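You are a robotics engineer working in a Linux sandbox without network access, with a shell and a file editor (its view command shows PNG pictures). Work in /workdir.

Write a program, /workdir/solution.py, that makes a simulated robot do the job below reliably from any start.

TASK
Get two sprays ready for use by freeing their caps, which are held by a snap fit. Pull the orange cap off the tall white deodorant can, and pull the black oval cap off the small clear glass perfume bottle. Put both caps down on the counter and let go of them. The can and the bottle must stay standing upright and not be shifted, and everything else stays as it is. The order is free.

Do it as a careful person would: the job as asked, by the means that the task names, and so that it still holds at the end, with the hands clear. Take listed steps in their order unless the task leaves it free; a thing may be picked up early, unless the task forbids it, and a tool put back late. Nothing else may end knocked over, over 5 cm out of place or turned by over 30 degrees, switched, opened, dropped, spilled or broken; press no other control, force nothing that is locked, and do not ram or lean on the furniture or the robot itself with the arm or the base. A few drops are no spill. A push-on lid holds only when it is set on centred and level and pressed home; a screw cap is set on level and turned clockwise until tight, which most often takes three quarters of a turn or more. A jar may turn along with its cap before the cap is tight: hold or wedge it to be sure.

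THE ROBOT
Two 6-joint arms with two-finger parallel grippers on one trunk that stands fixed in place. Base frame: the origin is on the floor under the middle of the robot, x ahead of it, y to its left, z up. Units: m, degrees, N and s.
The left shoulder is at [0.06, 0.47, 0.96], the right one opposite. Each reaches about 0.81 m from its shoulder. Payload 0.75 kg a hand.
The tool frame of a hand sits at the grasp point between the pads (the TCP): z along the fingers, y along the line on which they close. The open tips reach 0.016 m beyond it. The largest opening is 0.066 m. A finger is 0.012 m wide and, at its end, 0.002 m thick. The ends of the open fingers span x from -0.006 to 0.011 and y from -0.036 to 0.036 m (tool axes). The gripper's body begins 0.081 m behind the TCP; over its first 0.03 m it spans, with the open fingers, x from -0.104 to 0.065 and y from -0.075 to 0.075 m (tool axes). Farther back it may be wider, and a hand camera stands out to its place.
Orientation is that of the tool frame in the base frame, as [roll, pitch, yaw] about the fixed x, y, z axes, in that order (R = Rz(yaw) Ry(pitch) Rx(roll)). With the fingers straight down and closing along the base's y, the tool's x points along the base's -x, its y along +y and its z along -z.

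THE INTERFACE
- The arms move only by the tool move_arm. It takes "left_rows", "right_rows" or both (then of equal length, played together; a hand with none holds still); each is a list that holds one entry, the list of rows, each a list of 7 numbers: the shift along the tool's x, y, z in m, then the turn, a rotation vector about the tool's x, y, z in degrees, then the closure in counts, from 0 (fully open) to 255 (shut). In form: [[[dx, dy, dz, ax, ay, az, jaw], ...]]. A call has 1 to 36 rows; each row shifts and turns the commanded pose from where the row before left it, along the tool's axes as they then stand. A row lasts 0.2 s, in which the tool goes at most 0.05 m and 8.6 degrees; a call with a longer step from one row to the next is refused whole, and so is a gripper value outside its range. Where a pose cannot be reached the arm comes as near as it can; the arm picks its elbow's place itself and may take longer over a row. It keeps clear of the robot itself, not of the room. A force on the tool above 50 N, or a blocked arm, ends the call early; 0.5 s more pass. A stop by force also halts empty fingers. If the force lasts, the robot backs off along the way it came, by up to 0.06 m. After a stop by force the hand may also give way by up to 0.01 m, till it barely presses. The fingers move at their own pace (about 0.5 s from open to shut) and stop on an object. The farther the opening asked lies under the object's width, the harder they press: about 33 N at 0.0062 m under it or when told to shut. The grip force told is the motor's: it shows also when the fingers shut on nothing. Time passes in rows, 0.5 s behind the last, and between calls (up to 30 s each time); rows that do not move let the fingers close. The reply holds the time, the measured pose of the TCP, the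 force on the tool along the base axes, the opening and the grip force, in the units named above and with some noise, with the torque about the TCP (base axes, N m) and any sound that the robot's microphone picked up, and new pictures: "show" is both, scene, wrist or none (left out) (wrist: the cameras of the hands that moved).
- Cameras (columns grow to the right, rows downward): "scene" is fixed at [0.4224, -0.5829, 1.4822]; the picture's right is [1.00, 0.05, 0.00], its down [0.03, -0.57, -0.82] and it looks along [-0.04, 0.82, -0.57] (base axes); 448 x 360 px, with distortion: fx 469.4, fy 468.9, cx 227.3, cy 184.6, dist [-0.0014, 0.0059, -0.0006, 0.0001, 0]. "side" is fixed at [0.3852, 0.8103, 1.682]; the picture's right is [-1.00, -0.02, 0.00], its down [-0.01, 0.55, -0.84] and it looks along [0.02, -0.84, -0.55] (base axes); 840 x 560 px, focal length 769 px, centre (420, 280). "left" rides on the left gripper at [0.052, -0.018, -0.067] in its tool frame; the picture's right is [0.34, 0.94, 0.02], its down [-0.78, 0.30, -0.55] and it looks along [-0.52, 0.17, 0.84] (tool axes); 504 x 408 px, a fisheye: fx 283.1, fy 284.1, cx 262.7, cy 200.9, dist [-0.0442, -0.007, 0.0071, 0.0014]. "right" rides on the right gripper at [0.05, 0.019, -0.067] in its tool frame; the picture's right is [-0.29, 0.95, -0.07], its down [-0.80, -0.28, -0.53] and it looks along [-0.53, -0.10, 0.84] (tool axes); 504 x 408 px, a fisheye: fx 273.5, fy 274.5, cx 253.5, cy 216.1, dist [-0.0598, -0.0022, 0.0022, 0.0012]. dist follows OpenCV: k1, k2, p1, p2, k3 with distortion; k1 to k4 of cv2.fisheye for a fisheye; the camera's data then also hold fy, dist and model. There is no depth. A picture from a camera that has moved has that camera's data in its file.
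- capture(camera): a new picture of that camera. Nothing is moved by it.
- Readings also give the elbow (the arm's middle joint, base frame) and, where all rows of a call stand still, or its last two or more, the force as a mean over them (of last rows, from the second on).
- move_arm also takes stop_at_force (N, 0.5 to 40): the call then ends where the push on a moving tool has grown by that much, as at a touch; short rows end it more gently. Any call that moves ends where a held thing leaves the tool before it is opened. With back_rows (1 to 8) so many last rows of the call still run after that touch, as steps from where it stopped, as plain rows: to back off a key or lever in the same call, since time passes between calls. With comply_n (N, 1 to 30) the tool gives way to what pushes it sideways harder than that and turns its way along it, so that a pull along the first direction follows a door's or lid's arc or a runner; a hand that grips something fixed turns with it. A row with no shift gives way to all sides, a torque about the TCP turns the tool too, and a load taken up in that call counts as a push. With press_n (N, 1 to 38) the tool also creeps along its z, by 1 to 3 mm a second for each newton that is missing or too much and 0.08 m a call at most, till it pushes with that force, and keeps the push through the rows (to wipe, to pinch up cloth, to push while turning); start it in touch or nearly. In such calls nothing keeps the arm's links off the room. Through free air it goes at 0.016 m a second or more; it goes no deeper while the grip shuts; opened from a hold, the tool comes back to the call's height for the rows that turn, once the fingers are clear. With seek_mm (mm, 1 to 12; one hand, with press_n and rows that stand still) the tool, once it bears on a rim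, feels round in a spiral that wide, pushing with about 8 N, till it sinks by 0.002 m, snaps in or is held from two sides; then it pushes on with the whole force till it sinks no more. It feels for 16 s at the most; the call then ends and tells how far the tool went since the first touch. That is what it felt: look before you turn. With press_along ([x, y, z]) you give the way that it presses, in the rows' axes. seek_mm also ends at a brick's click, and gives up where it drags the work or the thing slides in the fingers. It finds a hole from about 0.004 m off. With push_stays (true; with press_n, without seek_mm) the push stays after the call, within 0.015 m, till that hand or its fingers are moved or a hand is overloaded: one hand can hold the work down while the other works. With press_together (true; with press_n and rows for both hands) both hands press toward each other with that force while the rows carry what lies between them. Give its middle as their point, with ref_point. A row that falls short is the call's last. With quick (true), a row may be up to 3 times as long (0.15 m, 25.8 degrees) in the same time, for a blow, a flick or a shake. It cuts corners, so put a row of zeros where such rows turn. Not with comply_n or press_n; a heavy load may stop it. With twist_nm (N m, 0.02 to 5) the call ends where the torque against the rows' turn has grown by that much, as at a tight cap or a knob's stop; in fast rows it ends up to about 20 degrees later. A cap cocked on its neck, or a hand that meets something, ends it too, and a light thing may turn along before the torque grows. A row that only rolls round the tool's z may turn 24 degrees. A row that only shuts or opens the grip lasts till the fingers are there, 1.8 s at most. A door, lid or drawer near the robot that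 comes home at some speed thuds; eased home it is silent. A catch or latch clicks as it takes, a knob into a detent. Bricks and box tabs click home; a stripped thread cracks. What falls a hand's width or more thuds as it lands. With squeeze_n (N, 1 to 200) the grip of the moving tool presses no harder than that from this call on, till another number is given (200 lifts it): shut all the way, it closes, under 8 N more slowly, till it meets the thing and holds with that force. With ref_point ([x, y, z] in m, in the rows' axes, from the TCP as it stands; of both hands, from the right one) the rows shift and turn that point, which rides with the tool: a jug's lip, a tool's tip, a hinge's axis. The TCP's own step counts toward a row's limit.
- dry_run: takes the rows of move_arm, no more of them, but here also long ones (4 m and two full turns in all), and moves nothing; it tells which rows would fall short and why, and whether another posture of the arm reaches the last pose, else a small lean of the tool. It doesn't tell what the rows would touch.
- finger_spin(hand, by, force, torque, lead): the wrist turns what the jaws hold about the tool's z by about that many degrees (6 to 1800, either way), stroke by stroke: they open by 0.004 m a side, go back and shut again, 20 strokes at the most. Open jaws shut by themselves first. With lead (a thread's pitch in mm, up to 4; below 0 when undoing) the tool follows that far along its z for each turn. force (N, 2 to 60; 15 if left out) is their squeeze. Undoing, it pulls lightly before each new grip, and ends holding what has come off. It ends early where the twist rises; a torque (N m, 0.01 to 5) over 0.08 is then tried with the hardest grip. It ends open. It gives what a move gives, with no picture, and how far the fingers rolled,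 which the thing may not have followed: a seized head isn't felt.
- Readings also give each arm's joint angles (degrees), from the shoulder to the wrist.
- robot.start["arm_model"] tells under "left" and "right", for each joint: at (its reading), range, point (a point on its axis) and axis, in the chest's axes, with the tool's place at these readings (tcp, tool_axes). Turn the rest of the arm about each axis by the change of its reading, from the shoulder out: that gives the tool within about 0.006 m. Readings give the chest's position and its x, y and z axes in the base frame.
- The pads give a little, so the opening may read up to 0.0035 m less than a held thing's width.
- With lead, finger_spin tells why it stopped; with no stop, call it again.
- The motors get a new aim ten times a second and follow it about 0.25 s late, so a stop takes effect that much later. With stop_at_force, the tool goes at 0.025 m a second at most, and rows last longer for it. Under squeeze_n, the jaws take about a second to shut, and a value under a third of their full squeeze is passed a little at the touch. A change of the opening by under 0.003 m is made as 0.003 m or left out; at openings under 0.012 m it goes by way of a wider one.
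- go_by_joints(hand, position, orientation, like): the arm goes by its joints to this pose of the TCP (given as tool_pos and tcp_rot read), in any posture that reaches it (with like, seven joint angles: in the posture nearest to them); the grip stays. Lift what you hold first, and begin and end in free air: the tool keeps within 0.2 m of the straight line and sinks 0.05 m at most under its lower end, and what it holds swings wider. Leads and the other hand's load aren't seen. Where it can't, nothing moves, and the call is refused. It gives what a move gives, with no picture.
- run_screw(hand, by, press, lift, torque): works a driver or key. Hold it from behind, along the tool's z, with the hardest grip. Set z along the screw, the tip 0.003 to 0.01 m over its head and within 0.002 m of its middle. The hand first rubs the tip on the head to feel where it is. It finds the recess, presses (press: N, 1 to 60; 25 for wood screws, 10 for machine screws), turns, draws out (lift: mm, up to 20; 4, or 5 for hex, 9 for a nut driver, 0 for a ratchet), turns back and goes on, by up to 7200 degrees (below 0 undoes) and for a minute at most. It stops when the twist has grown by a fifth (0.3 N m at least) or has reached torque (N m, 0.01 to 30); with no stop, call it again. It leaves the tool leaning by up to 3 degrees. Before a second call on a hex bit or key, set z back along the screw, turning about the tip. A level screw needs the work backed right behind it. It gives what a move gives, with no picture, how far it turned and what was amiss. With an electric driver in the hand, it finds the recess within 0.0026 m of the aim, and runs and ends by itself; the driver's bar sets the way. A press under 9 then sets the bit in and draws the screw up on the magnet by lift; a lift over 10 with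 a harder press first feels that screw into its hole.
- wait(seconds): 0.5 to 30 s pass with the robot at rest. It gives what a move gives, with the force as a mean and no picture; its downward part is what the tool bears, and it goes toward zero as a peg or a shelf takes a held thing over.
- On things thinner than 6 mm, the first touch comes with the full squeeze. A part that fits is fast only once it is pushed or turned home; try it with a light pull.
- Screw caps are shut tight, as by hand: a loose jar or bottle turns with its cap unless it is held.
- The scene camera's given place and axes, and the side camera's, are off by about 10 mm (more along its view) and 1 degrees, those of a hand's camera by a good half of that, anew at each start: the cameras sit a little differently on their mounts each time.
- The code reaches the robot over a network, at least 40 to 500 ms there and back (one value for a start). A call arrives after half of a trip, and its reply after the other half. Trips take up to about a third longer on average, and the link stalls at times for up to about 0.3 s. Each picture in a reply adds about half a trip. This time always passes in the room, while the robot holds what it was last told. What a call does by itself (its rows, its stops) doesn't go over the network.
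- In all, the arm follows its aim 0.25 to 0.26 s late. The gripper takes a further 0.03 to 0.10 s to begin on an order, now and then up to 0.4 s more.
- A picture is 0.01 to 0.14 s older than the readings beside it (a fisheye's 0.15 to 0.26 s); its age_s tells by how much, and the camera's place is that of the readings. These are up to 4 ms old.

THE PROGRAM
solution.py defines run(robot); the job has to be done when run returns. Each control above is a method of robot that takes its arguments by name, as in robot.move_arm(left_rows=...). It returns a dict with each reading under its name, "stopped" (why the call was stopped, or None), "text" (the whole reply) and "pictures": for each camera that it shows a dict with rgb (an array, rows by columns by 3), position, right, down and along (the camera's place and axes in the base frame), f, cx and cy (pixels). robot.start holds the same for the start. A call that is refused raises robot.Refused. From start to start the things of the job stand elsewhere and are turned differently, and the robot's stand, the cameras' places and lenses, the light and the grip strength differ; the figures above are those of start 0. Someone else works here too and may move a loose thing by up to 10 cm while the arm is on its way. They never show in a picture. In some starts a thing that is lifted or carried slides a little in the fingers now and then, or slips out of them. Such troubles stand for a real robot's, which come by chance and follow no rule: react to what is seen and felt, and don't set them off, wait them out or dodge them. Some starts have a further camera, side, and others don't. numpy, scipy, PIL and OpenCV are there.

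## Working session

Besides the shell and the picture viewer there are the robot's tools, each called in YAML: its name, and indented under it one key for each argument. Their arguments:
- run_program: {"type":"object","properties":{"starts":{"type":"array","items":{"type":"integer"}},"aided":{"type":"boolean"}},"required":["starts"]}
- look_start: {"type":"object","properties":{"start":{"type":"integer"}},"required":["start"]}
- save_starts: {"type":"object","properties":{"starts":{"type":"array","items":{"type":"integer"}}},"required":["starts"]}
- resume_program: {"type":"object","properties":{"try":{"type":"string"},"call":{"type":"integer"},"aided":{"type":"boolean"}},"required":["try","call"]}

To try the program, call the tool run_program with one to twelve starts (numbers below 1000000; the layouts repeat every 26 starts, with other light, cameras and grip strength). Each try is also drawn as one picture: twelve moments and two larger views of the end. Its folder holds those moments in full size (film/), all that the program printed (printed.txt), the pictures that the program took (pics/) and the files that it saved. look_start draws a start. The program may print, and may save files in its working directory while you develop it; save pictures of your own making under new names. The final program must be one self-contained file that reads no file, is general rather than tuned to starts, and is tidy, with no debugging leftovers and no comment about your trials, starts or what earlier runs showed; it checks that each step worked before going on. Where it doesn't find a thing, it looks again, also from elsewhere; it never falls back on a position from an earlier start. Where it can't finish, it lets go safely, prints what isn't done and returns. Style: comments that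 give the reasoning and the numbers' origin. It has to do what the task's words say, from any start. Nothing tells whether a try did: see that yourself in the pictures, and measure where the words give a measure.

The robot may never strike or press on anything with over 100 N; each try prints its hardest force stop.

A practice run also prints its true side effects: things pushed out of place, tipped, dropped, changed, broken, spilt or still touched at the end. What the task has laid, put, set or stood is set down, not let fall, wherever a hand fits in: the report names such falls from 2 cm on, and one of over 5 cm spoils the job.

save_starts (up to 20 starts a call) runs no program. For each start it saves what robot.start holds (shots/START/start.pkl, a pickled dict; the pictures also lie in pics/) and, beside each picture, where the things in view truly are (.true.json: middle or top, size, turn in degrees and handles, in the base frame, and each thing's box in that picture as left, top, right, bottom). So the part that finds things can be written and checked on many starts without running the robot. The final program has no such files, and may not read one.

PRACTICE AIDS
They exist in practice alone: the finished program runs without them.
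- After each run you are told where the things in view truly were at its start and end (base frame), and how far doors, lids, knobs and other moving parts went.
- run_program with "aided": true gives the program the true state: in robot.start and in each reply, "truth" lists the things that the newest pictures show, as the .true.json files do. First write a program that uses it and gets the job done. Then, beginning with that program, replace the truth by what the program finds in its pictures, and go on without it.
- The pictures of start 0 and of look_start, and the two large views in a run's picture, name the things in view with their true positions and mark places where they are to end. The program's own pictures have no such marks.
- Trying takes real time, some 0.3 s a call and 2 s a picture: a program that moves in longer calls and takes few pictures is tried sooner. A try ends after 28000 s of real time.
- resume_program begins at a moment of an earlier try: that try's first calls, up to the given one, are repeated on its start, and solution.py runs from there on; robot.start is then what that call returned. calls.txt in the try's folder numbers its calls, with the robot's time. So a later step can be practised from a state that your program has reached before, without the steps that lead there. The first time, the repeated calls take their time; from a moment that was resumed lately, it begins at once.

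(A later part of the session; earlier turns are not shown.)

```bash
        return np.min([world.gap(*balls), ball_gap(balls, other), over_counter + 0.01,
                       to_clutter + 0.02, (0.70 - balls[0][..., 0] - balls[1]).min(-1)], 0)

    def length(a, b):
        return norm(links(a)[2] - links(b)[2]) + 0.1 * norm(a - b)

    def cost(a, b):
        steps = int(length(a, b) / 0.012) + 3
        near = crowding(clearance(np.linspace(a, b, steps)), 0.06, least)
        return length(a, b) * (1 + 20 * near.mean()) if np.isfinite(near).all() else np.inf

    least = min(0.02, clearance(np.array([start, goal])).min() - 0.003)
    detours = np.array([[swing, -rise - fold, 1.6 * fold, 0, 0, 0] for swing, rise, fold
                        in grid([0, -10, 10], [0, 6, 14, 28], [0, 10, 25])]) * DEG
    firsts, lasts = ([(cost(end, end + d), end + d) for d in detours
                      if not d.any() or in_range(end + d, 4 * DEG)] for end in (start, goal))
    pairs = sorted(((a + b, length(p, q), p, q) for (a, p), (b, q)
                    in itertools.product(firsts, lasts)), key=lambda pair: pair[0] + pair[1])
    best, route = np.inf, None
    for ends, shortest, p, q in pairs:
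        if ends + shortest >= best:
            break
        total = ends + cost(p, q)
        if total < best:
            best, route = total, [p, q, goal]
    if route is None:
        raise Setback(f"the {hand} arm has no clear way")
    return route


# ---------------------------------------------------------------- moving

class Arms:
    """Drives the soft arms along joint waypoints, leading each joint by its expected lag."""

    def __init__(self, robot):
        self.robot = robot
        self.reply = robot.start
        self.jaw = dict.fromkeys(SIDE, OPEN)
        self.command = {h: self.pose(h) for h in SIDE}
        self.direction = {h: np.zeros(6, int) for h in SIDE}
        # What the lag model misses, learnt for each direction (0, 1, -1) and joint.
        self.trim = {h: np.zeros((3, 6)) for h in SIDE}

    def pose(self, hand):
        axes = Rotation.from_euler("xyz", self.reply[f"{hand}_tcp_rot"], degrees=True)
        return np.array(self.reply[f"{hand}_tool_pos"]), axes.as_matrix()

    def opening(self, hand):
        return self.reply[f"{hand}_opening"]

    def joints(self, hand):
        """Joint readings, mirrored to one convention and refined by the finer TCP reading."""
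        q = np.delete(self.reply[f"{hand}_joint angles"], 2) * DEG
        q[[0, 3, 5]] *= -SIDE[hand]
        rate = link_rates(q)[2]
        miss = self.pose(hand)[0] - SHOULDER[hand] - links(q)[2]
        return q + rate @ np.linalg.solve(rate.T @ rate + 0.01 * np.eye(3), miss)

    def command_for(self, hand, q, push=0.0):
        """The pose to command so that the joints rest at q and push up with `push` newtons."""
        direction = self.direction[hand]
        lead = self.trim[hand][direction, range(6)] - lag(q, direction)
        _, _, tcp, axes = links(q + lead + push * link_rates(q)[2][:, 2] / STIFFNESS)
        return tcp + SHOULDER[hand], axes

    def anchor(self, hand):
        """Rise by 3 cm to an absolute pose: rows count from the command, which can't be read."""
        tcp, axes = self.pose(hand)
        self.command[hand] = tcp + 0.03 * UP, axes
        self.reply = self.robot.go_by_joints(
            hand=hand, position=self.command[hand][0].tolist(),
            orientation=self.reply[f"{hand}_tcp_rot"], like=self.reply[f"{hand}_joint angles"])

    def send(self, poses, **options):
        """Play the lists of command poses of one or both hands together, and come to rest."""
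        rows = {h: [] for h in poses}
        for targets in zip(*poses.values()):
            steps = {h: (self.command[h][1].T @ (tcp - self.command[h][0]),
                         rotvec(self.command[h][1].T @ axes)) for h, (tcp, axes) in zip(poses, targets)}
            # A row may go 0.05 m and 8.6 degrees.
            parts = 1 + int(max(max(norm(s) / 0.045, norm(r) / (8 * DEG)) for s, r in steps.values()))
            for h, (shift, spin) in steps.items():
                rows[h] += [np.r_[rotmat(-spin * k / parts) @ shift / parts, spin / DEG / parts]
                            for k in range(parts)]
            self.command.update(zip(poses, targets))
        rows = {h: [r.tolist() + [self.jaw[h]] for r in rows[h] + [np.zeros(6)] * 2] for h in rows}
        for first in range(0, max(map(len, rows.values())), 36):
            self.reply = self.robot.move_arm(
                **{f"{h}_rows": [rows[h][first:first + 36]] for h in rows}, **options)
            if self.reply["stopped"]:
                if "now the measured" in self.reply["stopped"]:
                    self.command.update({h: self.pose(h) for h in rows})
                raise Setback(self.reply["stopped"])

    def follow(self, hand, waypoints, pace=0.03):
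        """Go through joint waypoints by about `pace` metres a row."""
        poses, here = [], self.joints(hand)
        for there in waypoints:
            change = there - here
            moving = abs(change) > 0.12 * DEG
            self.direction[hand][moving] = np.sign(change[moving])
            way = max(norm(links(there)[2] - links(here)[2]), 0.25 * abs(change).max())
            poses += [self.command_for(hand, q)
                      for q in np.linspace(here, there, int(np.ceil(way / pace)) + 1)]
            here = there
        self.send({hand: poses})

    def settle(self, hand, goal, within):
        """Correct until the TCP is within these level (along, across) and upright distances."""
        for tries_left in range(5, -1, -1):
            q = self.joints(hand)
            (_, _, tcp, axes), (_, _, goal_tcp, goal_axes) = links(q), links(goal)
            miss, closing = goal_tcp - tcp, goal_axes[:, 1]
            excess = abs(np.array([np.cross(closing, UP), closing, UP]) @ miss) / within
            if excess.max() < 1 or not tries_left:
                return excess.max()
            # Position counts far more than turn here; the damping spares a stretched elbow.
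            _, _, shift_rate, turn_rate = link_rates(q)
            rate = np.c_[shift_rate, 0.04 * turn_rate]
            change = rate @ np.linalg.solve(rate.T @ rate + 0.03**2 * np.eye(6),
                                            np.r_[miss, 0.04 * rotvec(goal_axes @ axes.T)])
            direction = self.direction[hand]
            self.trim[hand][direction, range(6)] += (0.8 * change).clip(-0.7 * DEG, 0.7 * DEG)
            moving = abs(change) * norm(shift_rate) > 0.0007
            direction[moving] = np.sign(change[moving])
            self.send({hand: [self.command_for(hand, goal)]})

    def set_jaw(self, hand, jaw, **options):
        self.jaw[hand] = jaw
        self.send({hand: [self.command[hand]] * 2}, **options)


# ---------------------------------------------------------------- the job

# Where a hand looks over the counter from: x, y toward its own side, heading toward the
# middle and pitch in degrees. At LOOKOUT_Z the fingertips clear the can by 10 cm.
LOOKOUTS = ((0.34, 0.10, 5, 72), (0.33, 0.27, 35, 62), (0.45, 0.20, 50, 80),
            (0.30, 0.20, -15, 65), (0.42, 0.36, 75, 60), (0.28, 0.33, 20, 75))
LOOKOUT_Z = 1.21


class Job:
    def __init__(self, robot):
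        self.robot = robot
        self.arms = Arms(robot)
        self.world = World()
        self.carrier = None  # the hand that has a cap
        self.engaged = {}  # hand: the grip whose spray is between its fingers, and its shift

    # -- looking

    def view(self, camera):
        """A new picture; that of a hand also refines the calibration of its arm."""
        view = View(self.robot.capture(camera=camera)["pictures"][camera])
        if camera in SIDE:
            world, opening = self.world, self.arms.opening(camera)
            view.hand, view.joints = camera, self.arms.joints(camera)
            if opening > FULL_OPENING - 0.0005 and world.mount[camera][2] < 0.9:
                world.mount[camera] = max(world.mount[camera], fit_mount(view, *self.arms.pose(camera)),
                                          key=lambda mount: mount[2])
            world.see_room(view)
            tcp, axes = world.tool(camera, view.joints)
            finger = np.vstack([*FINGER_EDGES, [-0.03, 0.042, -0.07], [0.025, 0.07, -0.05]])
            finger[:, 1] -= (FULL_OPENING - opening) / 2
            for side in (1, -1):
                view.hide(tcp + finger * [1, side, 1] @ axes.T)
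        return view

    def survey(self):
        """Find the capped sprays: where the sightings from several sides agree best."""
        world = self.world
        sightings = {spray: [] for spray in SPRAYS if spray not in world.bare}
        views, agreed = [], {}
        for number in range(len(LOOKOUTS)):
            for hand in SIDE:
                self.go_to_lookout(hand, number)
            cameras = self.robot.start["pictures"] if number % 2 else SIDE
            for view in map(self.view, cameras):
                views.append(view)
                for spray, found in sightings.items():
                    # The box spans all of the counter that the arms can work on.
                    middle = np.array([0.5, 0, world.counter + spray.cap_middle])
                    found += [s for s in find_caps(view, spray, middle, np.array([0.25, 0.5, 0.04]), 3)
                              if s.match > 0.6]
            agreed = {spray: self.agreeing(found) for spray, found in sightings.items()}
            if number and all(agreed.values()):
                break
        for spray, group in agreed.items():
            if group:
                world.relocate(spray, group[0])
                for sighting in group:
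                    world.see_cap(spray, sighting)
        if world.located:
            world.map_counter(views)
        return [spray for spray, group in agreed.items() if group]

    @staticmethod
    def agreeing(sightings):
        """The hand cameras' part of the strongest group of sightings at one place."""
        groups = [[t for t in sightings if norm(t.middle - s.middle) < 0.04] for s in sightings]
        groups = [g for g in groups if len({id(s.view) for s in g}) > 1]
        best = max(groups, key=lambda g: sum(s.match - 0.55 for s in g), default=[])
        close = sorted((s for s in best if s.view.hand), key=lambda s: -s.match)
        return close if close and close[0].match > 0.72 else []

    def sight(self, hand, spray):
        """Look at the cap from close by; False if it doesn't show. Raises if it was moved."""
        world, view = self.world, self.view(hand)
        expected = world.foot(spray) + spray.cap_middle * UP
        for span, count, enough in ((0.025, 1, 0.6), (0.14, 3, 0.8)):
            found = find_caps(view, spray, expected, np.array([span, span, 0.025]), count)
            if found and found[0].match > enough and world.see_cap(spray, found[0]):
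                return True
            if found and found[0].match > 0.8:
                world.relocate(spray, found[0])
                world.see_cap(spray, found[0])
                raise Setback(f"the {spray.name} is no longer where it was")
        return False

    # -- going places

    def travel(self, hand, goal):
        arms, other = self.arms, OTHER[hand]
        if not in_range(goal, 4 * DEG):
            raise Setback(f"the {hand} arm does not reach")
        obstacle = self.world.balls(other, arms.joints(other), arms.opening(other))
        arms.follow(hand, plan_route(self.world, hand, arms.joints(hand), goal, obstacle,
                                     arms.opening(hand), hand == self.carrier))

    def go_to_lookout(self, hand, number=1):
        x, y, heading, pitch = LOOKOUTS[number]
        self.travel(hand, self.world.joints(hand, np.array([x, y * SIDE[hand], LOOKOUT_Z]),
                                            pointing(-heading * SIDE[hand] * DEG, pitch * DEG)))

    def slide(self, grip, start, end, shift):
        """Move slowly along a grip's line of approach, between two shares of the standoff."""
        way = [grip.joints(self.world, back, shift) for back in np.linspace(start, end, 5)[1:]]
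        if not in_range(np.array(way), 4 * DEG).all():
            raise Setback(f"the {grip.hand} arm does not reach")
        self.arms.follow(grip.hand, way, pace=0.012)
        return way[-1]

    def line_up(self, grip, shift):
        """Bring the open hand before the spray and sight the cap from two distances."""
        self.travel(grip.hand, grip.joints(self.world, 1, shift))
        if not self.sight(grip.hand, grip.spray):
            raise Setback(f"the {grip.hand} hand does not see the cap of the {grip.spray.name}")
        self.slide(grip, 1, 0.7, shift)
        self.sight(grip.hand, grip.spray)

    def take(self, grip, start, shift, widths):
        """Go in, shut the fingers, and check by their opening what they hold."""
        arms, hand = self.arms, grip.hand
        self.engaged[hand] = grip, shift
        goal = self.slide(grip, start, 0, shift)
        if arms.settle(hand, goal, (0.003, 0.001, 0.003)) > 3:
            raise Setback(f"the {hand} hand does not get to its place at the {grip.spray.name}")
        arms.set_jaw(hand, SHUT, squeeze_n=7)  # under 8 N the fingers close slowly
        arms.set_jaw(hand, SHUT, squeeze_n=200)
        # The pads give by up to 3.5 mm.
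        if not widths[0] - 0.005 < arms.opening(hand) < widths[1] + 0.0015:
            raise Setback(f"the {hand} hand shut to {arms.opening(hand)} m at the {grip.spray.name}")

    def let_go(self, hand):
        """Open by a hair first, so that nothing is flung, then wide."""
        ajar = (self.arms.opening(hand) + 0.006) / FULL_OPENING
        self.arms.set_jaw(hand, int(SHUT * max(0, 1 - ajar)))
        self.arms.set_jaw(hand, OPEN)

    def withdraw(self, hand):
        grip, shift = self.engaged.pop(hand)
        self.let_go(hand)
        self.slide(grip, 0, 1, shift)

    # -- the steps

    def choose(self, spray):
        """Grips for both hands, and the shift that the spray needs to be within both reaches."""
        far = max(SIDE, key=lambda h: norm(self.world.foot(spray) - SHOULDER[h]))
        toward = self.world.heading(far, self.world.foot(spray)) + np.pi
        for distance in np.arange(0, 0.101, 0.01):
            for angle in (0, 50, -50, 100, -100) if distance else (0,):
                shift = distance * turn(2, toward + angle * DEG)[:, 0]
                plan = plan_grips(self.world, spray, shift)
                if plan:
                    return plan[1], plan[2], shift
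        raise Setback(f"the two hands find no room at the {spray.name}")

    def pull(self, holder, puller):
        """Pull harder step by step, while the holder bears down alike, till the cap comes."""
        arms = self.arms
        gripped = {h: arms.joints(h) for h in SIDE}
        start = {h: arms.pose(h)[0] for h in SIDE}
        # Only the pulling shoulder is to move. All else rests mid-way in its friction.
        arms.direction = {holder: np.zeros(6, int), puller: np.array([0, -1, 0, 0, 0, 0])}
        for force in range(0, 31, 3):  # snap fits take up to about 20 N
            arms.send({holder: [arms.command_for(holder, gripped[holder], -force - 2)],
                       puller: [arms.command_for(puller, gripped[puller], force)]})
            rise = {h: (arms.pose(h)[0] - start[h])[2] for h in SIDE}
            if rise[puller] - rise[holder] > 0.012:  # the caps overlap their sprays by 7 to 10 mm
                break
        else:
            raise Setback("the cap does not come off")
        lifted = gripped[puller] - [0, LIFT / norm(start[puller] - SHOULDER[puller]), 0, 0, 0, 0]
        arms.send({holder: [arms.command_for(holder, gripped[holder], -2)],
                   puller: [arms.command_for(puller, lifted)]})

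    def put_down(self, grip):
        """Set the cap on the nearest bare patch of counter that leaves room for the hand."""
        world, arms, hand, spray = self.world, self.arms, grip.hand, grip.spray
        # Under 40 degrees of pitch the hand's camera would meet the counter. The squat cap
        # rights itself from that lean; the slim one would topple, so it is laid on its side.
        lying = spray.oval and grip.pitch < 34 * DEG
        pitch = 90 * DEG if lying else max(grip.pitch, 38 * DEG)
        height = 0.017 if lying else spray.pull_height - spray.cap_middle + spray.cap_half_height
        spots = grid(world.MAP_X[::3], world.MAP_Y[::3], [world.counter + height])
        axes = pointing(world.heading(hand, spots), np.full(len(spots), pitch))
        q = world.joints(hand, spots, axes)
        usable = in_range(q) & in_range(world.joints(hand, spots + 0.04 * UP, axes))
        spots, axes, q = spots[usable], axes[usable], q[usable]
        balls, other = world.balls(hand, q), world.balls(OTHER[hand], arms.joints(OTHER[hand]))
        cost = (3 * norm(spots - world.foot(spray))
                + 3 * crowding(world.on_map(world.free, spots), 0.09, 0.03)
                + 3 * crowding(np.minimum(world.gap(*balls), ball_gap(balls, other)), 0.06, 0.02)
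                + crowding(q[:, 2], 50 * DEG, CROOK))
        for waiting in world.located - world.bare:
            cost += 3 * crowding(norm(spots - world.foot(waiting)), 0.2, 0)
        if not np.isfinite(cost).any():
            raise Setback("no bare patch of counter is in reach")
        spot, axes = spots[cost.argmin()], axes[cost.argmin()]
        self.travel(hand, world.joints(hand, spot + 0.04 * UP, axes))
        arms.follow(hand, [world.joints(hand, spot + 0.012 * UP, axes)], pace=0.008)
        # The force reading is too rough for a touch: the counter is where the hand stops sinking.
        above = arms.pose(hand)[0][2] - 0.012
        for rest in np.arange(0.008, -0.02, -0.003):
            arms.send({hand: [arms.command_for(hand, world.joints(hand, spot + rest * UP, axes))]})
            if arms.pose(hand)[0][2] - above - rest > 0.003:
                break
        self.let_go(hand)
        self.carrier = None
        arms.follow(hand, [world.joints(hand, spot - 0.03 * axes[:, 2] + 0.04 * UP, axes)], pace=0.012)
        world.laid[spray] = spot

    def uncap(self, spray):
        hold, pull, shift = self.choose(spray)
        still = np.zeros(3)
        # The puller takes its bearings first: later the dark holder stands behind the cap.
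        self.go_to_lookout(hold.hand)
        self.line_up(pull, shift)
        self.go_to_lookout(pull.hand)
        self.line_up(hold, still)
        self.take(hold, 0.7, still, spray.body_widths)
        self.travel(pull.hand, pull.joints(self.world, 1, shift))
        self.take(pull, 1, shift, spray.cap_widths)
        self.pull(hold.hand, pull.hand)
        del self.engaged[pull.hand]
        self.carrier = pull.hand
        self.world.bare.add(spray)
        self.put_down(pull)
        self.go_to_lookout(pull.hand)
        self.withdraw(hold.hand)
        self.go_to_lookout(hold.hand)

    def run(self):
        for hand in SIDE:
            view = View(self.robot.start["pictures"][hand])
            self.world.mount[hand] = fit_mount(view, *self.arms.pose(hand))
        for hand in SIDE:
            self.arms.anchor(hand)
        for spray in self.survey():
            self.uncap(spray)


def run(robot):
    Job(robot).run()
E
cat > wrap.py <<'E'


# ---- development wrapper
import pickle, time, traceback
np.set_printoptions(precision=1, suppress=True, linewidth=200)
class _Rec:
    def __init__(s, robot):
        s._r = robot; s.start = robot.start; s.Refused = robot.Refused; s.log = [("start", {}, robot.start)]; s.T = {}
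    def __getattr__(s, name):
        def f(**kw):
            r = getattr(s._r, name)(**kw); s.log.append((name, kw, r))
            for t in r.get("truth", []): s.T[t["name"]] = t
            extra = [l for l in r["text"].split("\n") if not l.startswith(("left", "right", "chest", "clock", "picture"))]
            if extra and name != "capture": _say("   !!", len(s.log) - 1, " | ".join(extra)[:400])
            return r
        return f
_out = open("dbg.txt", "w")
def _say(*a): print(*a, file=_out, flush=True)
def _tr(job, spray):
    n = ("small perfume bottle", "black perfume cap") if spray.oval else ("deodorant can", "deodorant cap")
    return [(t["centre"], t.get("yaw"), t.get("tilt")) for t in (job.robot.T.get(k) for k in n) if t]
def _hook(cls, name, after):
    f = getattr(cls, name)
    def g(self, *a, **k):
        t = time.process_time()
        try: r = f(self, *a, **k)
        except Setback as e:
            _say("  setback in", name, e); raise
        after(self, r, time.process_time() - t, *a); return r
    setattr(cls, name, g)
def _g(g): return f"{g.hand} head {g.heading/DEG:.0f} pitch {g.pitch/DEG:.0f} h {g.height} short {g.short} dip {g.dip/DEG:.0f}"
def _n(o): return f"#{len(o.robot.log)-1}"
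_hook(Job, "choose", lambda s, r, t, sp, *a: _say(_n(s), "choose", sp.name, "hold", _g(r[0]), "| pull", _g(r[1]), "shift", r[2] * 1e3, f"{t:.1f}s"))
_hook(Job, "survey", lambda s, r, t, *a: _say(_n(s), "survey", [(x.name, s.world.foot(x) * 1e3, round(s.world.yaw(x) / DEG)) for x in r], "mount", [round(float(m[2]), 2) for m in s.world.mount.values()], "off", s.world.x[:12] / DEG, s.world.x[12:18] * 1e3, f"{t:.1f}s"))
_hook(World, "see_cap", lambda s, r, t, sp, g: _say("    cap", sp.name[:4], g.view.hand, f"match {g.match:.2f}", "seen", g.middle * 1e3, f"{g.yaw/DEG%180:.0f}", "ok" if r else "REJECTED", "->", s.foot(sp) * 1e3, f"{s.yaw(sp)/DEG%180:.0f}"))
_hook(Job, "sight", lambda s, r, t, h, sp, *a: r or _say(_n(s), "sight FAILED", h))
_hook(Arms, "settle", lambda s, r, t, h, g, w: _say(_n(s), "settle", h, f"{r:.2f}", (links(s.joints(h))[2] - links(g)[2]) * 1e3, rotvec(links(s.joints(h))[3] @ links(g)[3].T) / DEG, "q", s.joints(h) / DEG, s.reply[h + "_force"]))
_hook(Job, "slide", lambda s, r, t, g, a, b, *c: b or _say(_n(s), "slid", g.hand, (links(s.arms.joints(g.hand))[2] - links(r)[2]) * 1e3))
_hook(Job, "take", lambda s, r, t, g, *a: _say(_n(s), "took", g.hand, s.arms.opening(g.hand), s.arms.reply[g.hand + "_grip_force"], _tr(s, g.spray)))
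_hook(Job, "put_down", lambda s, r, t, g, *a: _say(_n(s), "put", s.world.laid.get(g.spray, np.zeros(3)) * 1e3, _tr(s, g.spray)))
_hook(Job, "let_go", lambda s, r, t, h, *a: _say(_n(s), "let go", h, "height", round((s.world.tool(h, s.arms.joints(h))[0][2] - s.world.counter) * 1e3, 1)))
_pull = Job.pull
def _p(s, *a):
    n = len(s.robot.log); p0 = {h: s.arms.pose(h)[0] for h in SIDE}
    try: return _pull(s, *a)
    finally:
        for k, (_, _, r) in enumerate(s.robot.log[n:]):
            if "left_force" in r: _say("    pull", n + k, *[f"{h[0]} {(np.array(r[h+'_tool_pos'])-p0[h])*1e3} F{np.array(r[h+'_force']).round()} {r[h+'_opening']}" for h in SIDE])
Job.pull = _p
_run = run
def run(robot):
    rec = _Rec(robot)
    try: _run(rec)
    except Exception:
        _say(traceback.format_exc()); print(traceback.format_exc()[-600:])
    finally:
        F = [(round(float(norm(np.array(r[h + "_force"])))), k) for k, (_, _, r) in enumerate(rec.log) for h in SIDE if h + "_force" in r]
        _say("max force read", max(F), "cpu", round(time.process_time()))
        pickle.dump(rec.log, open("log.pkl", "wb"))
E
cat > build.sh <<'E'
cd /workdir/dev; if [ "$1" = final ]; then cp main.py ../solution.py; else cat main.py wrap.py $2 > ../solution.py; fi
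E
cat > testplan.py <<'E'
from main import *
import cam,pickle,time,sys
def g(g): return f"{g.hand[0]} hd {(g.heading/DEG+180)%360-180:.0f} p {g.pitch/DEG:.0f} h {g.height} s {g.short} d {g.dip/DEG:.0f}"
class R: pass
for s in map(int,sys.argv[1:]) if sys.argv[1:] else range(26):
    T=cam.truth(s); r=R(); r.start=pickle.load(open(f'../shots/{s}/start.pkl','rb')); j=Job(r); w=j.world
    for h in SIDE: w.mount[h]=fit_mount(View(r.start['pictures'][h]),*j.arms.pose(h))
    for sp,n in ((CAN,'deodorant can'),(BOTTLE,'small perfume bottle')):
        w.x[w.PLACE[sp]]=*T[n]['centre'][:2],T[n]['yaw']*DEG; w.located.add(sp); w.x[w.COUNTER]=T[n]['foot_top_z'][0]
    o=[]
    for sp in SPRAYS:
        t=time.time()
        try:
            a,b,sh=j.choose(sp); A=w.balls(a.hand,a.joints(w,0,sh)); B=w.balls(b.hand,b.joints(w,0,sh))
            o.append(f"{g(a)} / {g(b)} sh {norm(sh):.2f} gaps {w.gap(*A,sp)*1e3:.0f} {w.gap(*B,sp)*1e3:.0f} {ball_gap(A,B)*1e3:.0f} {time.time()-t:.0f}s")
        except Setback as e: o.append(str(e))
        w.bare.add(sp)
    print(s,' || '.join(o))
E
python3 testplan.py
```

```text
0 r hd -180 p 30 h 0.033 s -0.002 d 0 / l hd 47 p 40 h 0.078 s 0.007 d 0 sh 0.00 gaps 34 14 4 0s || l hd -105 p 8 h 0.085 s -0.002 d 0 / r hd 45 p 48 h 0.201 s -0.002 d 0 sh 0.00 gaps 38 50 37 2s
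1 r hd -180 p 30 h 0.033 s 0.003 d 0 / l hd 25 p 24 h 0.078 s 0.003 d 12 sh 0.00 gaps 38 33 6 0s || l hd -131 p 8 h 0.085 s -0.002 d 0 / r hd 57 p 52 h 0.201 s -0.002 d 0 sh 0.00 gaps 38 50 51 3s
2 r hd -180 p 34 h 0.033 s -0.002 d 0 / l hd -11 p 8 h 0.078 s 0.003 d 0 sh 0.00 gaps 31 22 5 0s || l hd -136 p 8 h 0.085 s -0.002 d 0 / r hd 57 p 56 h 0.201 s -0.002 d 0 sh 0.00 gaps 38 51 49 3s
3 r hd -180 p 36 h 0.033 s -0.002 d 0 / l hd 3 p 8 h 0.078 s 0.003 d 0 sh 0.00 gaps 29 50 5 0s || r hd 57 p 0 h 0.12 s 0.007 d 0 / l hd -36 p 56 h 0.201 s -0.002 d 0 sh 0.00 gaps 50 47 25 1s
4 r hd -180 p 30 h 0.033 s 0.003 d 0 / l hd 26 p 44 h 0.078 s -0.002 d 0 sh 0.00 gaps 38 23 4 0s || l hd -128 p 8 h 0.085 s -0.002 d 0 / r hd 59 p 48 h 0.201 s -0.002 d 0 sh 0.00 gaps 38 45 51 3s
5 r hd -180 p 30 h 0.033 s -0.002 d 0 / l hd 21 p 16 h 0.078 s 0.003 d 12 sh 0.00 gaps 34 48 5 0s || r hd 93 p 8 h 0.07 s -0.002 d 0 / l hd -39 p 60 h 0.201 s -0.002 d 0 sh 0.00 gaps 38 50 32 2s
6 r hd -180 p 26 h 0.033 s -0.002 d 0 / l hd 2 p 8 h 0.078 s -0.002 d 0 sh 0.00 gaps 35 33 7 0s || l hd -132 p 8 h 0.085 s -0.002 d 0 / r hd 63 p 56 h 0.201 s -0.002 d 0 sh 0.00 gaps 38 35 47 3s
7 l hd 0 p 30 h 0.033 s 0.003 d 0 / r hd 180 p 40 h 0.078 s -0.002 d 0 sh 0.00 gaps 25 46 7 0s || l hd -135 p 8 h 0.085 s -0.002 d 0 / r hd 61 p 56 h 0.201 s -0.002 d 0 sh 0.00 gaps 38 49 47 3s
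8 r hd -180 p 26 h 0.033 s 0.003 d 0 / l hd 46 p 32 h 0.078 s 0.007 d 12 sh 0.01 gaps 40 16 4 0s || l hd 25 p 8 h 0.07 s -0.002 d 0 / r hd 55 p 64 h 0.201 s -0.002 d 0 sh 0.00 gaps 38 53 35 3s
9 r hd -180 p 28 h 0.033 s -0.002 d 0 / l hd 3 p 56 h 0.078 s -0.002 d 0 sh 0.00 gaps 34 28 6 0s || r hd 25 p 8 h 0.07 s -0.002 d 0 / l hd -38 p 72 h 0.201 s -0.002 d 0 sh 0.00 gaps 38 41 25 2s
10 r hd -90 p 40 h 0.033 s -0.002 d 24 / l hd 94 p 36 h 0.078 s 0.007 d 0 sh 0.00 gaps 25 42 4 0s || r hd -12 p 8 h 0.07 s -0.002 d 0 / l hd -49 p 56 h 0.201 s -0.002 d 0 sh 0.00 gaps 33 43 25 2s
11 r hd -180 p 32 h 0.033 s -0.002 d 0 / l hd 27 p 48 h 0.078 s 0.003 d 0 sh 0.00 gaps 34 48 5 0s || l hd -104 p 8 h 0.085 s -0.002 d 0 / r hd 45 p 44 h 0.201 s -0.002 d 0 sh 0.00 gaps 38 50 35 2s
12 l hd 0 p 26 h 0.033 s -0.002 d 0 / r hd 179 p 56 h 0.078 s -0.002 d 0 sh 0.00 gaps 35 46 7 0s || l hd -107 p 8 h 0.07 s -0.002 d 0 / r hd 52 p 0 h 0.201 s 0.003 d 0 sh 0.05 gaps -9 99 48 20s
13 r hd -180 p 30 h 0.033 s 0.003 d 0 / l hd 38 p 32 h 0.078 s 0.007 d 12 sh 0.05 gaps 63 30 5 2s || l hd -132 p 8 h 0.085 s -0.002 d 0 / r hd 54 p 48 h 0.201 s -0.002 d 0 sh 0.00 gaps 33 50 52 3s
14 r hd -180 p 34 h 0.033 s -0.002 d 0 / l hd 4 p 12 h 0.078 s 0.003 d 0 sh 0.00 gaps 31 56 5 0s || r hd 84 p 8 h 0.085 s -0.002 d 0 / l hd -37 p 64 h 0.201 s -0.002 d 0 sh 0.00 gaps 38 53 25 2s
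15 r hd -180 p 36 h 0.033 s 0.003 d 0 / l hd 21 p 8 h 0.078 s 0.007 d 12 sh 0.05 gaps -15 9 5 4s || l hd -124 p 8 h 0.085 s -0.002 d 0 / r hd 51 p 64 h 0.201 s -0.002 d 0 sh 0.00 gaps 36 39 56 3s
16 r hd -180 p 28 h 0.033 s -0.002 d 0 / l hd 35 p 20 h 0.078 s 0.007 d 12 sh 0.01 gaps 28 26 4 0s || l hd -128 p 8 h 0.07 s -0.002 d 0 / r hd 60 p 44 h 0.201 s -0.002 d 0 sh 0.00 gaps 37 47 52 2s
17 r hd -180 p 26 h 0.033 s 0.003 d 0 / l hd 23 p 12 h 0.078 s 0.003 d 0 sh 0.01 gaps 34 50 8 0s || l hd -122 p 8 h 0.07 s -0.002 d 0 / r hd 55 p 36 h 0.201 s -0.002 d 0 sh 0.00 gaps 38 49 55 2s
18 r hd -180 p 28 h 0.033 s 0.003 d 0 / l hd 32 p 0 h 0.078 s 0.007 d 0 sh 0.02 gaps 9 8 4 1s || l hd -96 p 8 h 0.085 s -0.002 d 0 / r hd 46 p 52 h 0.201 s -0.002 d 0 sh 0.00 gaps 35 50 33 2s
19 r hd -180 p 34 h 0.033 s -0.002 d 0 / l hd 18 p 20 h 0.078 s 0.003 d 12 sh 0.00 gaps 31 48 4 0s || l hd -129 p 8 h 0.085 s -0.002 d 0 / r hd 61 p 44 h 0.201 s -0.002 d 0 sh 0.00 gaps 38 50 48 2s
20 r hd -180 p 32 h 0.033 s 0.007 d 0 / l hd 35 p 24 h 0.078 s 0.007 d 0 sh 0.07 gaps 79 12 4 2s || l hd -107 p 8 h 0.085 s -0.002 d 0 / r hd 43 p 72 h 0.201 s -0.002 d 0 sh 0.00 gaps 38 55 41 2s
21 r hd -180 p 34 h 0.033 s -0.002 d 0 / l hd 7 p 40 h 0.078 s 0.003 d 0 sh 0.00 gaps 31 41 4 0s || r hd 99 p 8 h 0.085 s -0.002 d 0 / l hd -41 p 44 h 0.201 s -0.002 d 0 sh 0.00 gaps 37 34 31 2s
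22 r hd -180 p 26 h 0.033 s 0.007 d 0 / l hd 29 p 40 h 0.078 s -0.002 d 12 sh 0.00 gaps 43 25 7 0s || l hd -133 p 8 h 0.085 s -0.002 d 0 / r hd 55 p 52 h 0.201 s -0.002 d 0 sh 0.00 gaps 38 44 51 3s
23 r hd -180 p 32 h 0.033 s -0.002 d 0 / l hd 24 p 36 h 0.078 s 0.003 d 0 sh 0.00 gaps 34 51 4 0s || r hd 69 p 8 h 0.085 s -0.002 d 0 / l hd -54 p 68 h 0.201 s -0.002 d 0 sh 0.00 gaps 38 54 25 2s
24 r hd -180 p 32 h 0.033 s 0.003 d 0 / l hd 19 p 32 h 0.078 s -0.002 d 12 sh 0.00 gaps 38 45 4 0s || r hd 24 p 12 h 0.07 s -0.002 d 0 / l hd -4 p 60 h 0.201 s -0.002 d 0 sh 0.00 gaps 31 52 26 2s
25 r hd -180 p 26 h 0.033 s 0.007 d 0 / l hd 54 p 52 h 0.078 s 0.007 d 0 sh 0.00 gaps 43 19 8 0s || r hd -2 p 4 h 0.085 s -0.002 d 0 / l hd -45 p 68 h 0.201 s -0.002 d 0 sh 0.00 gaps 39 42 28 2s
```

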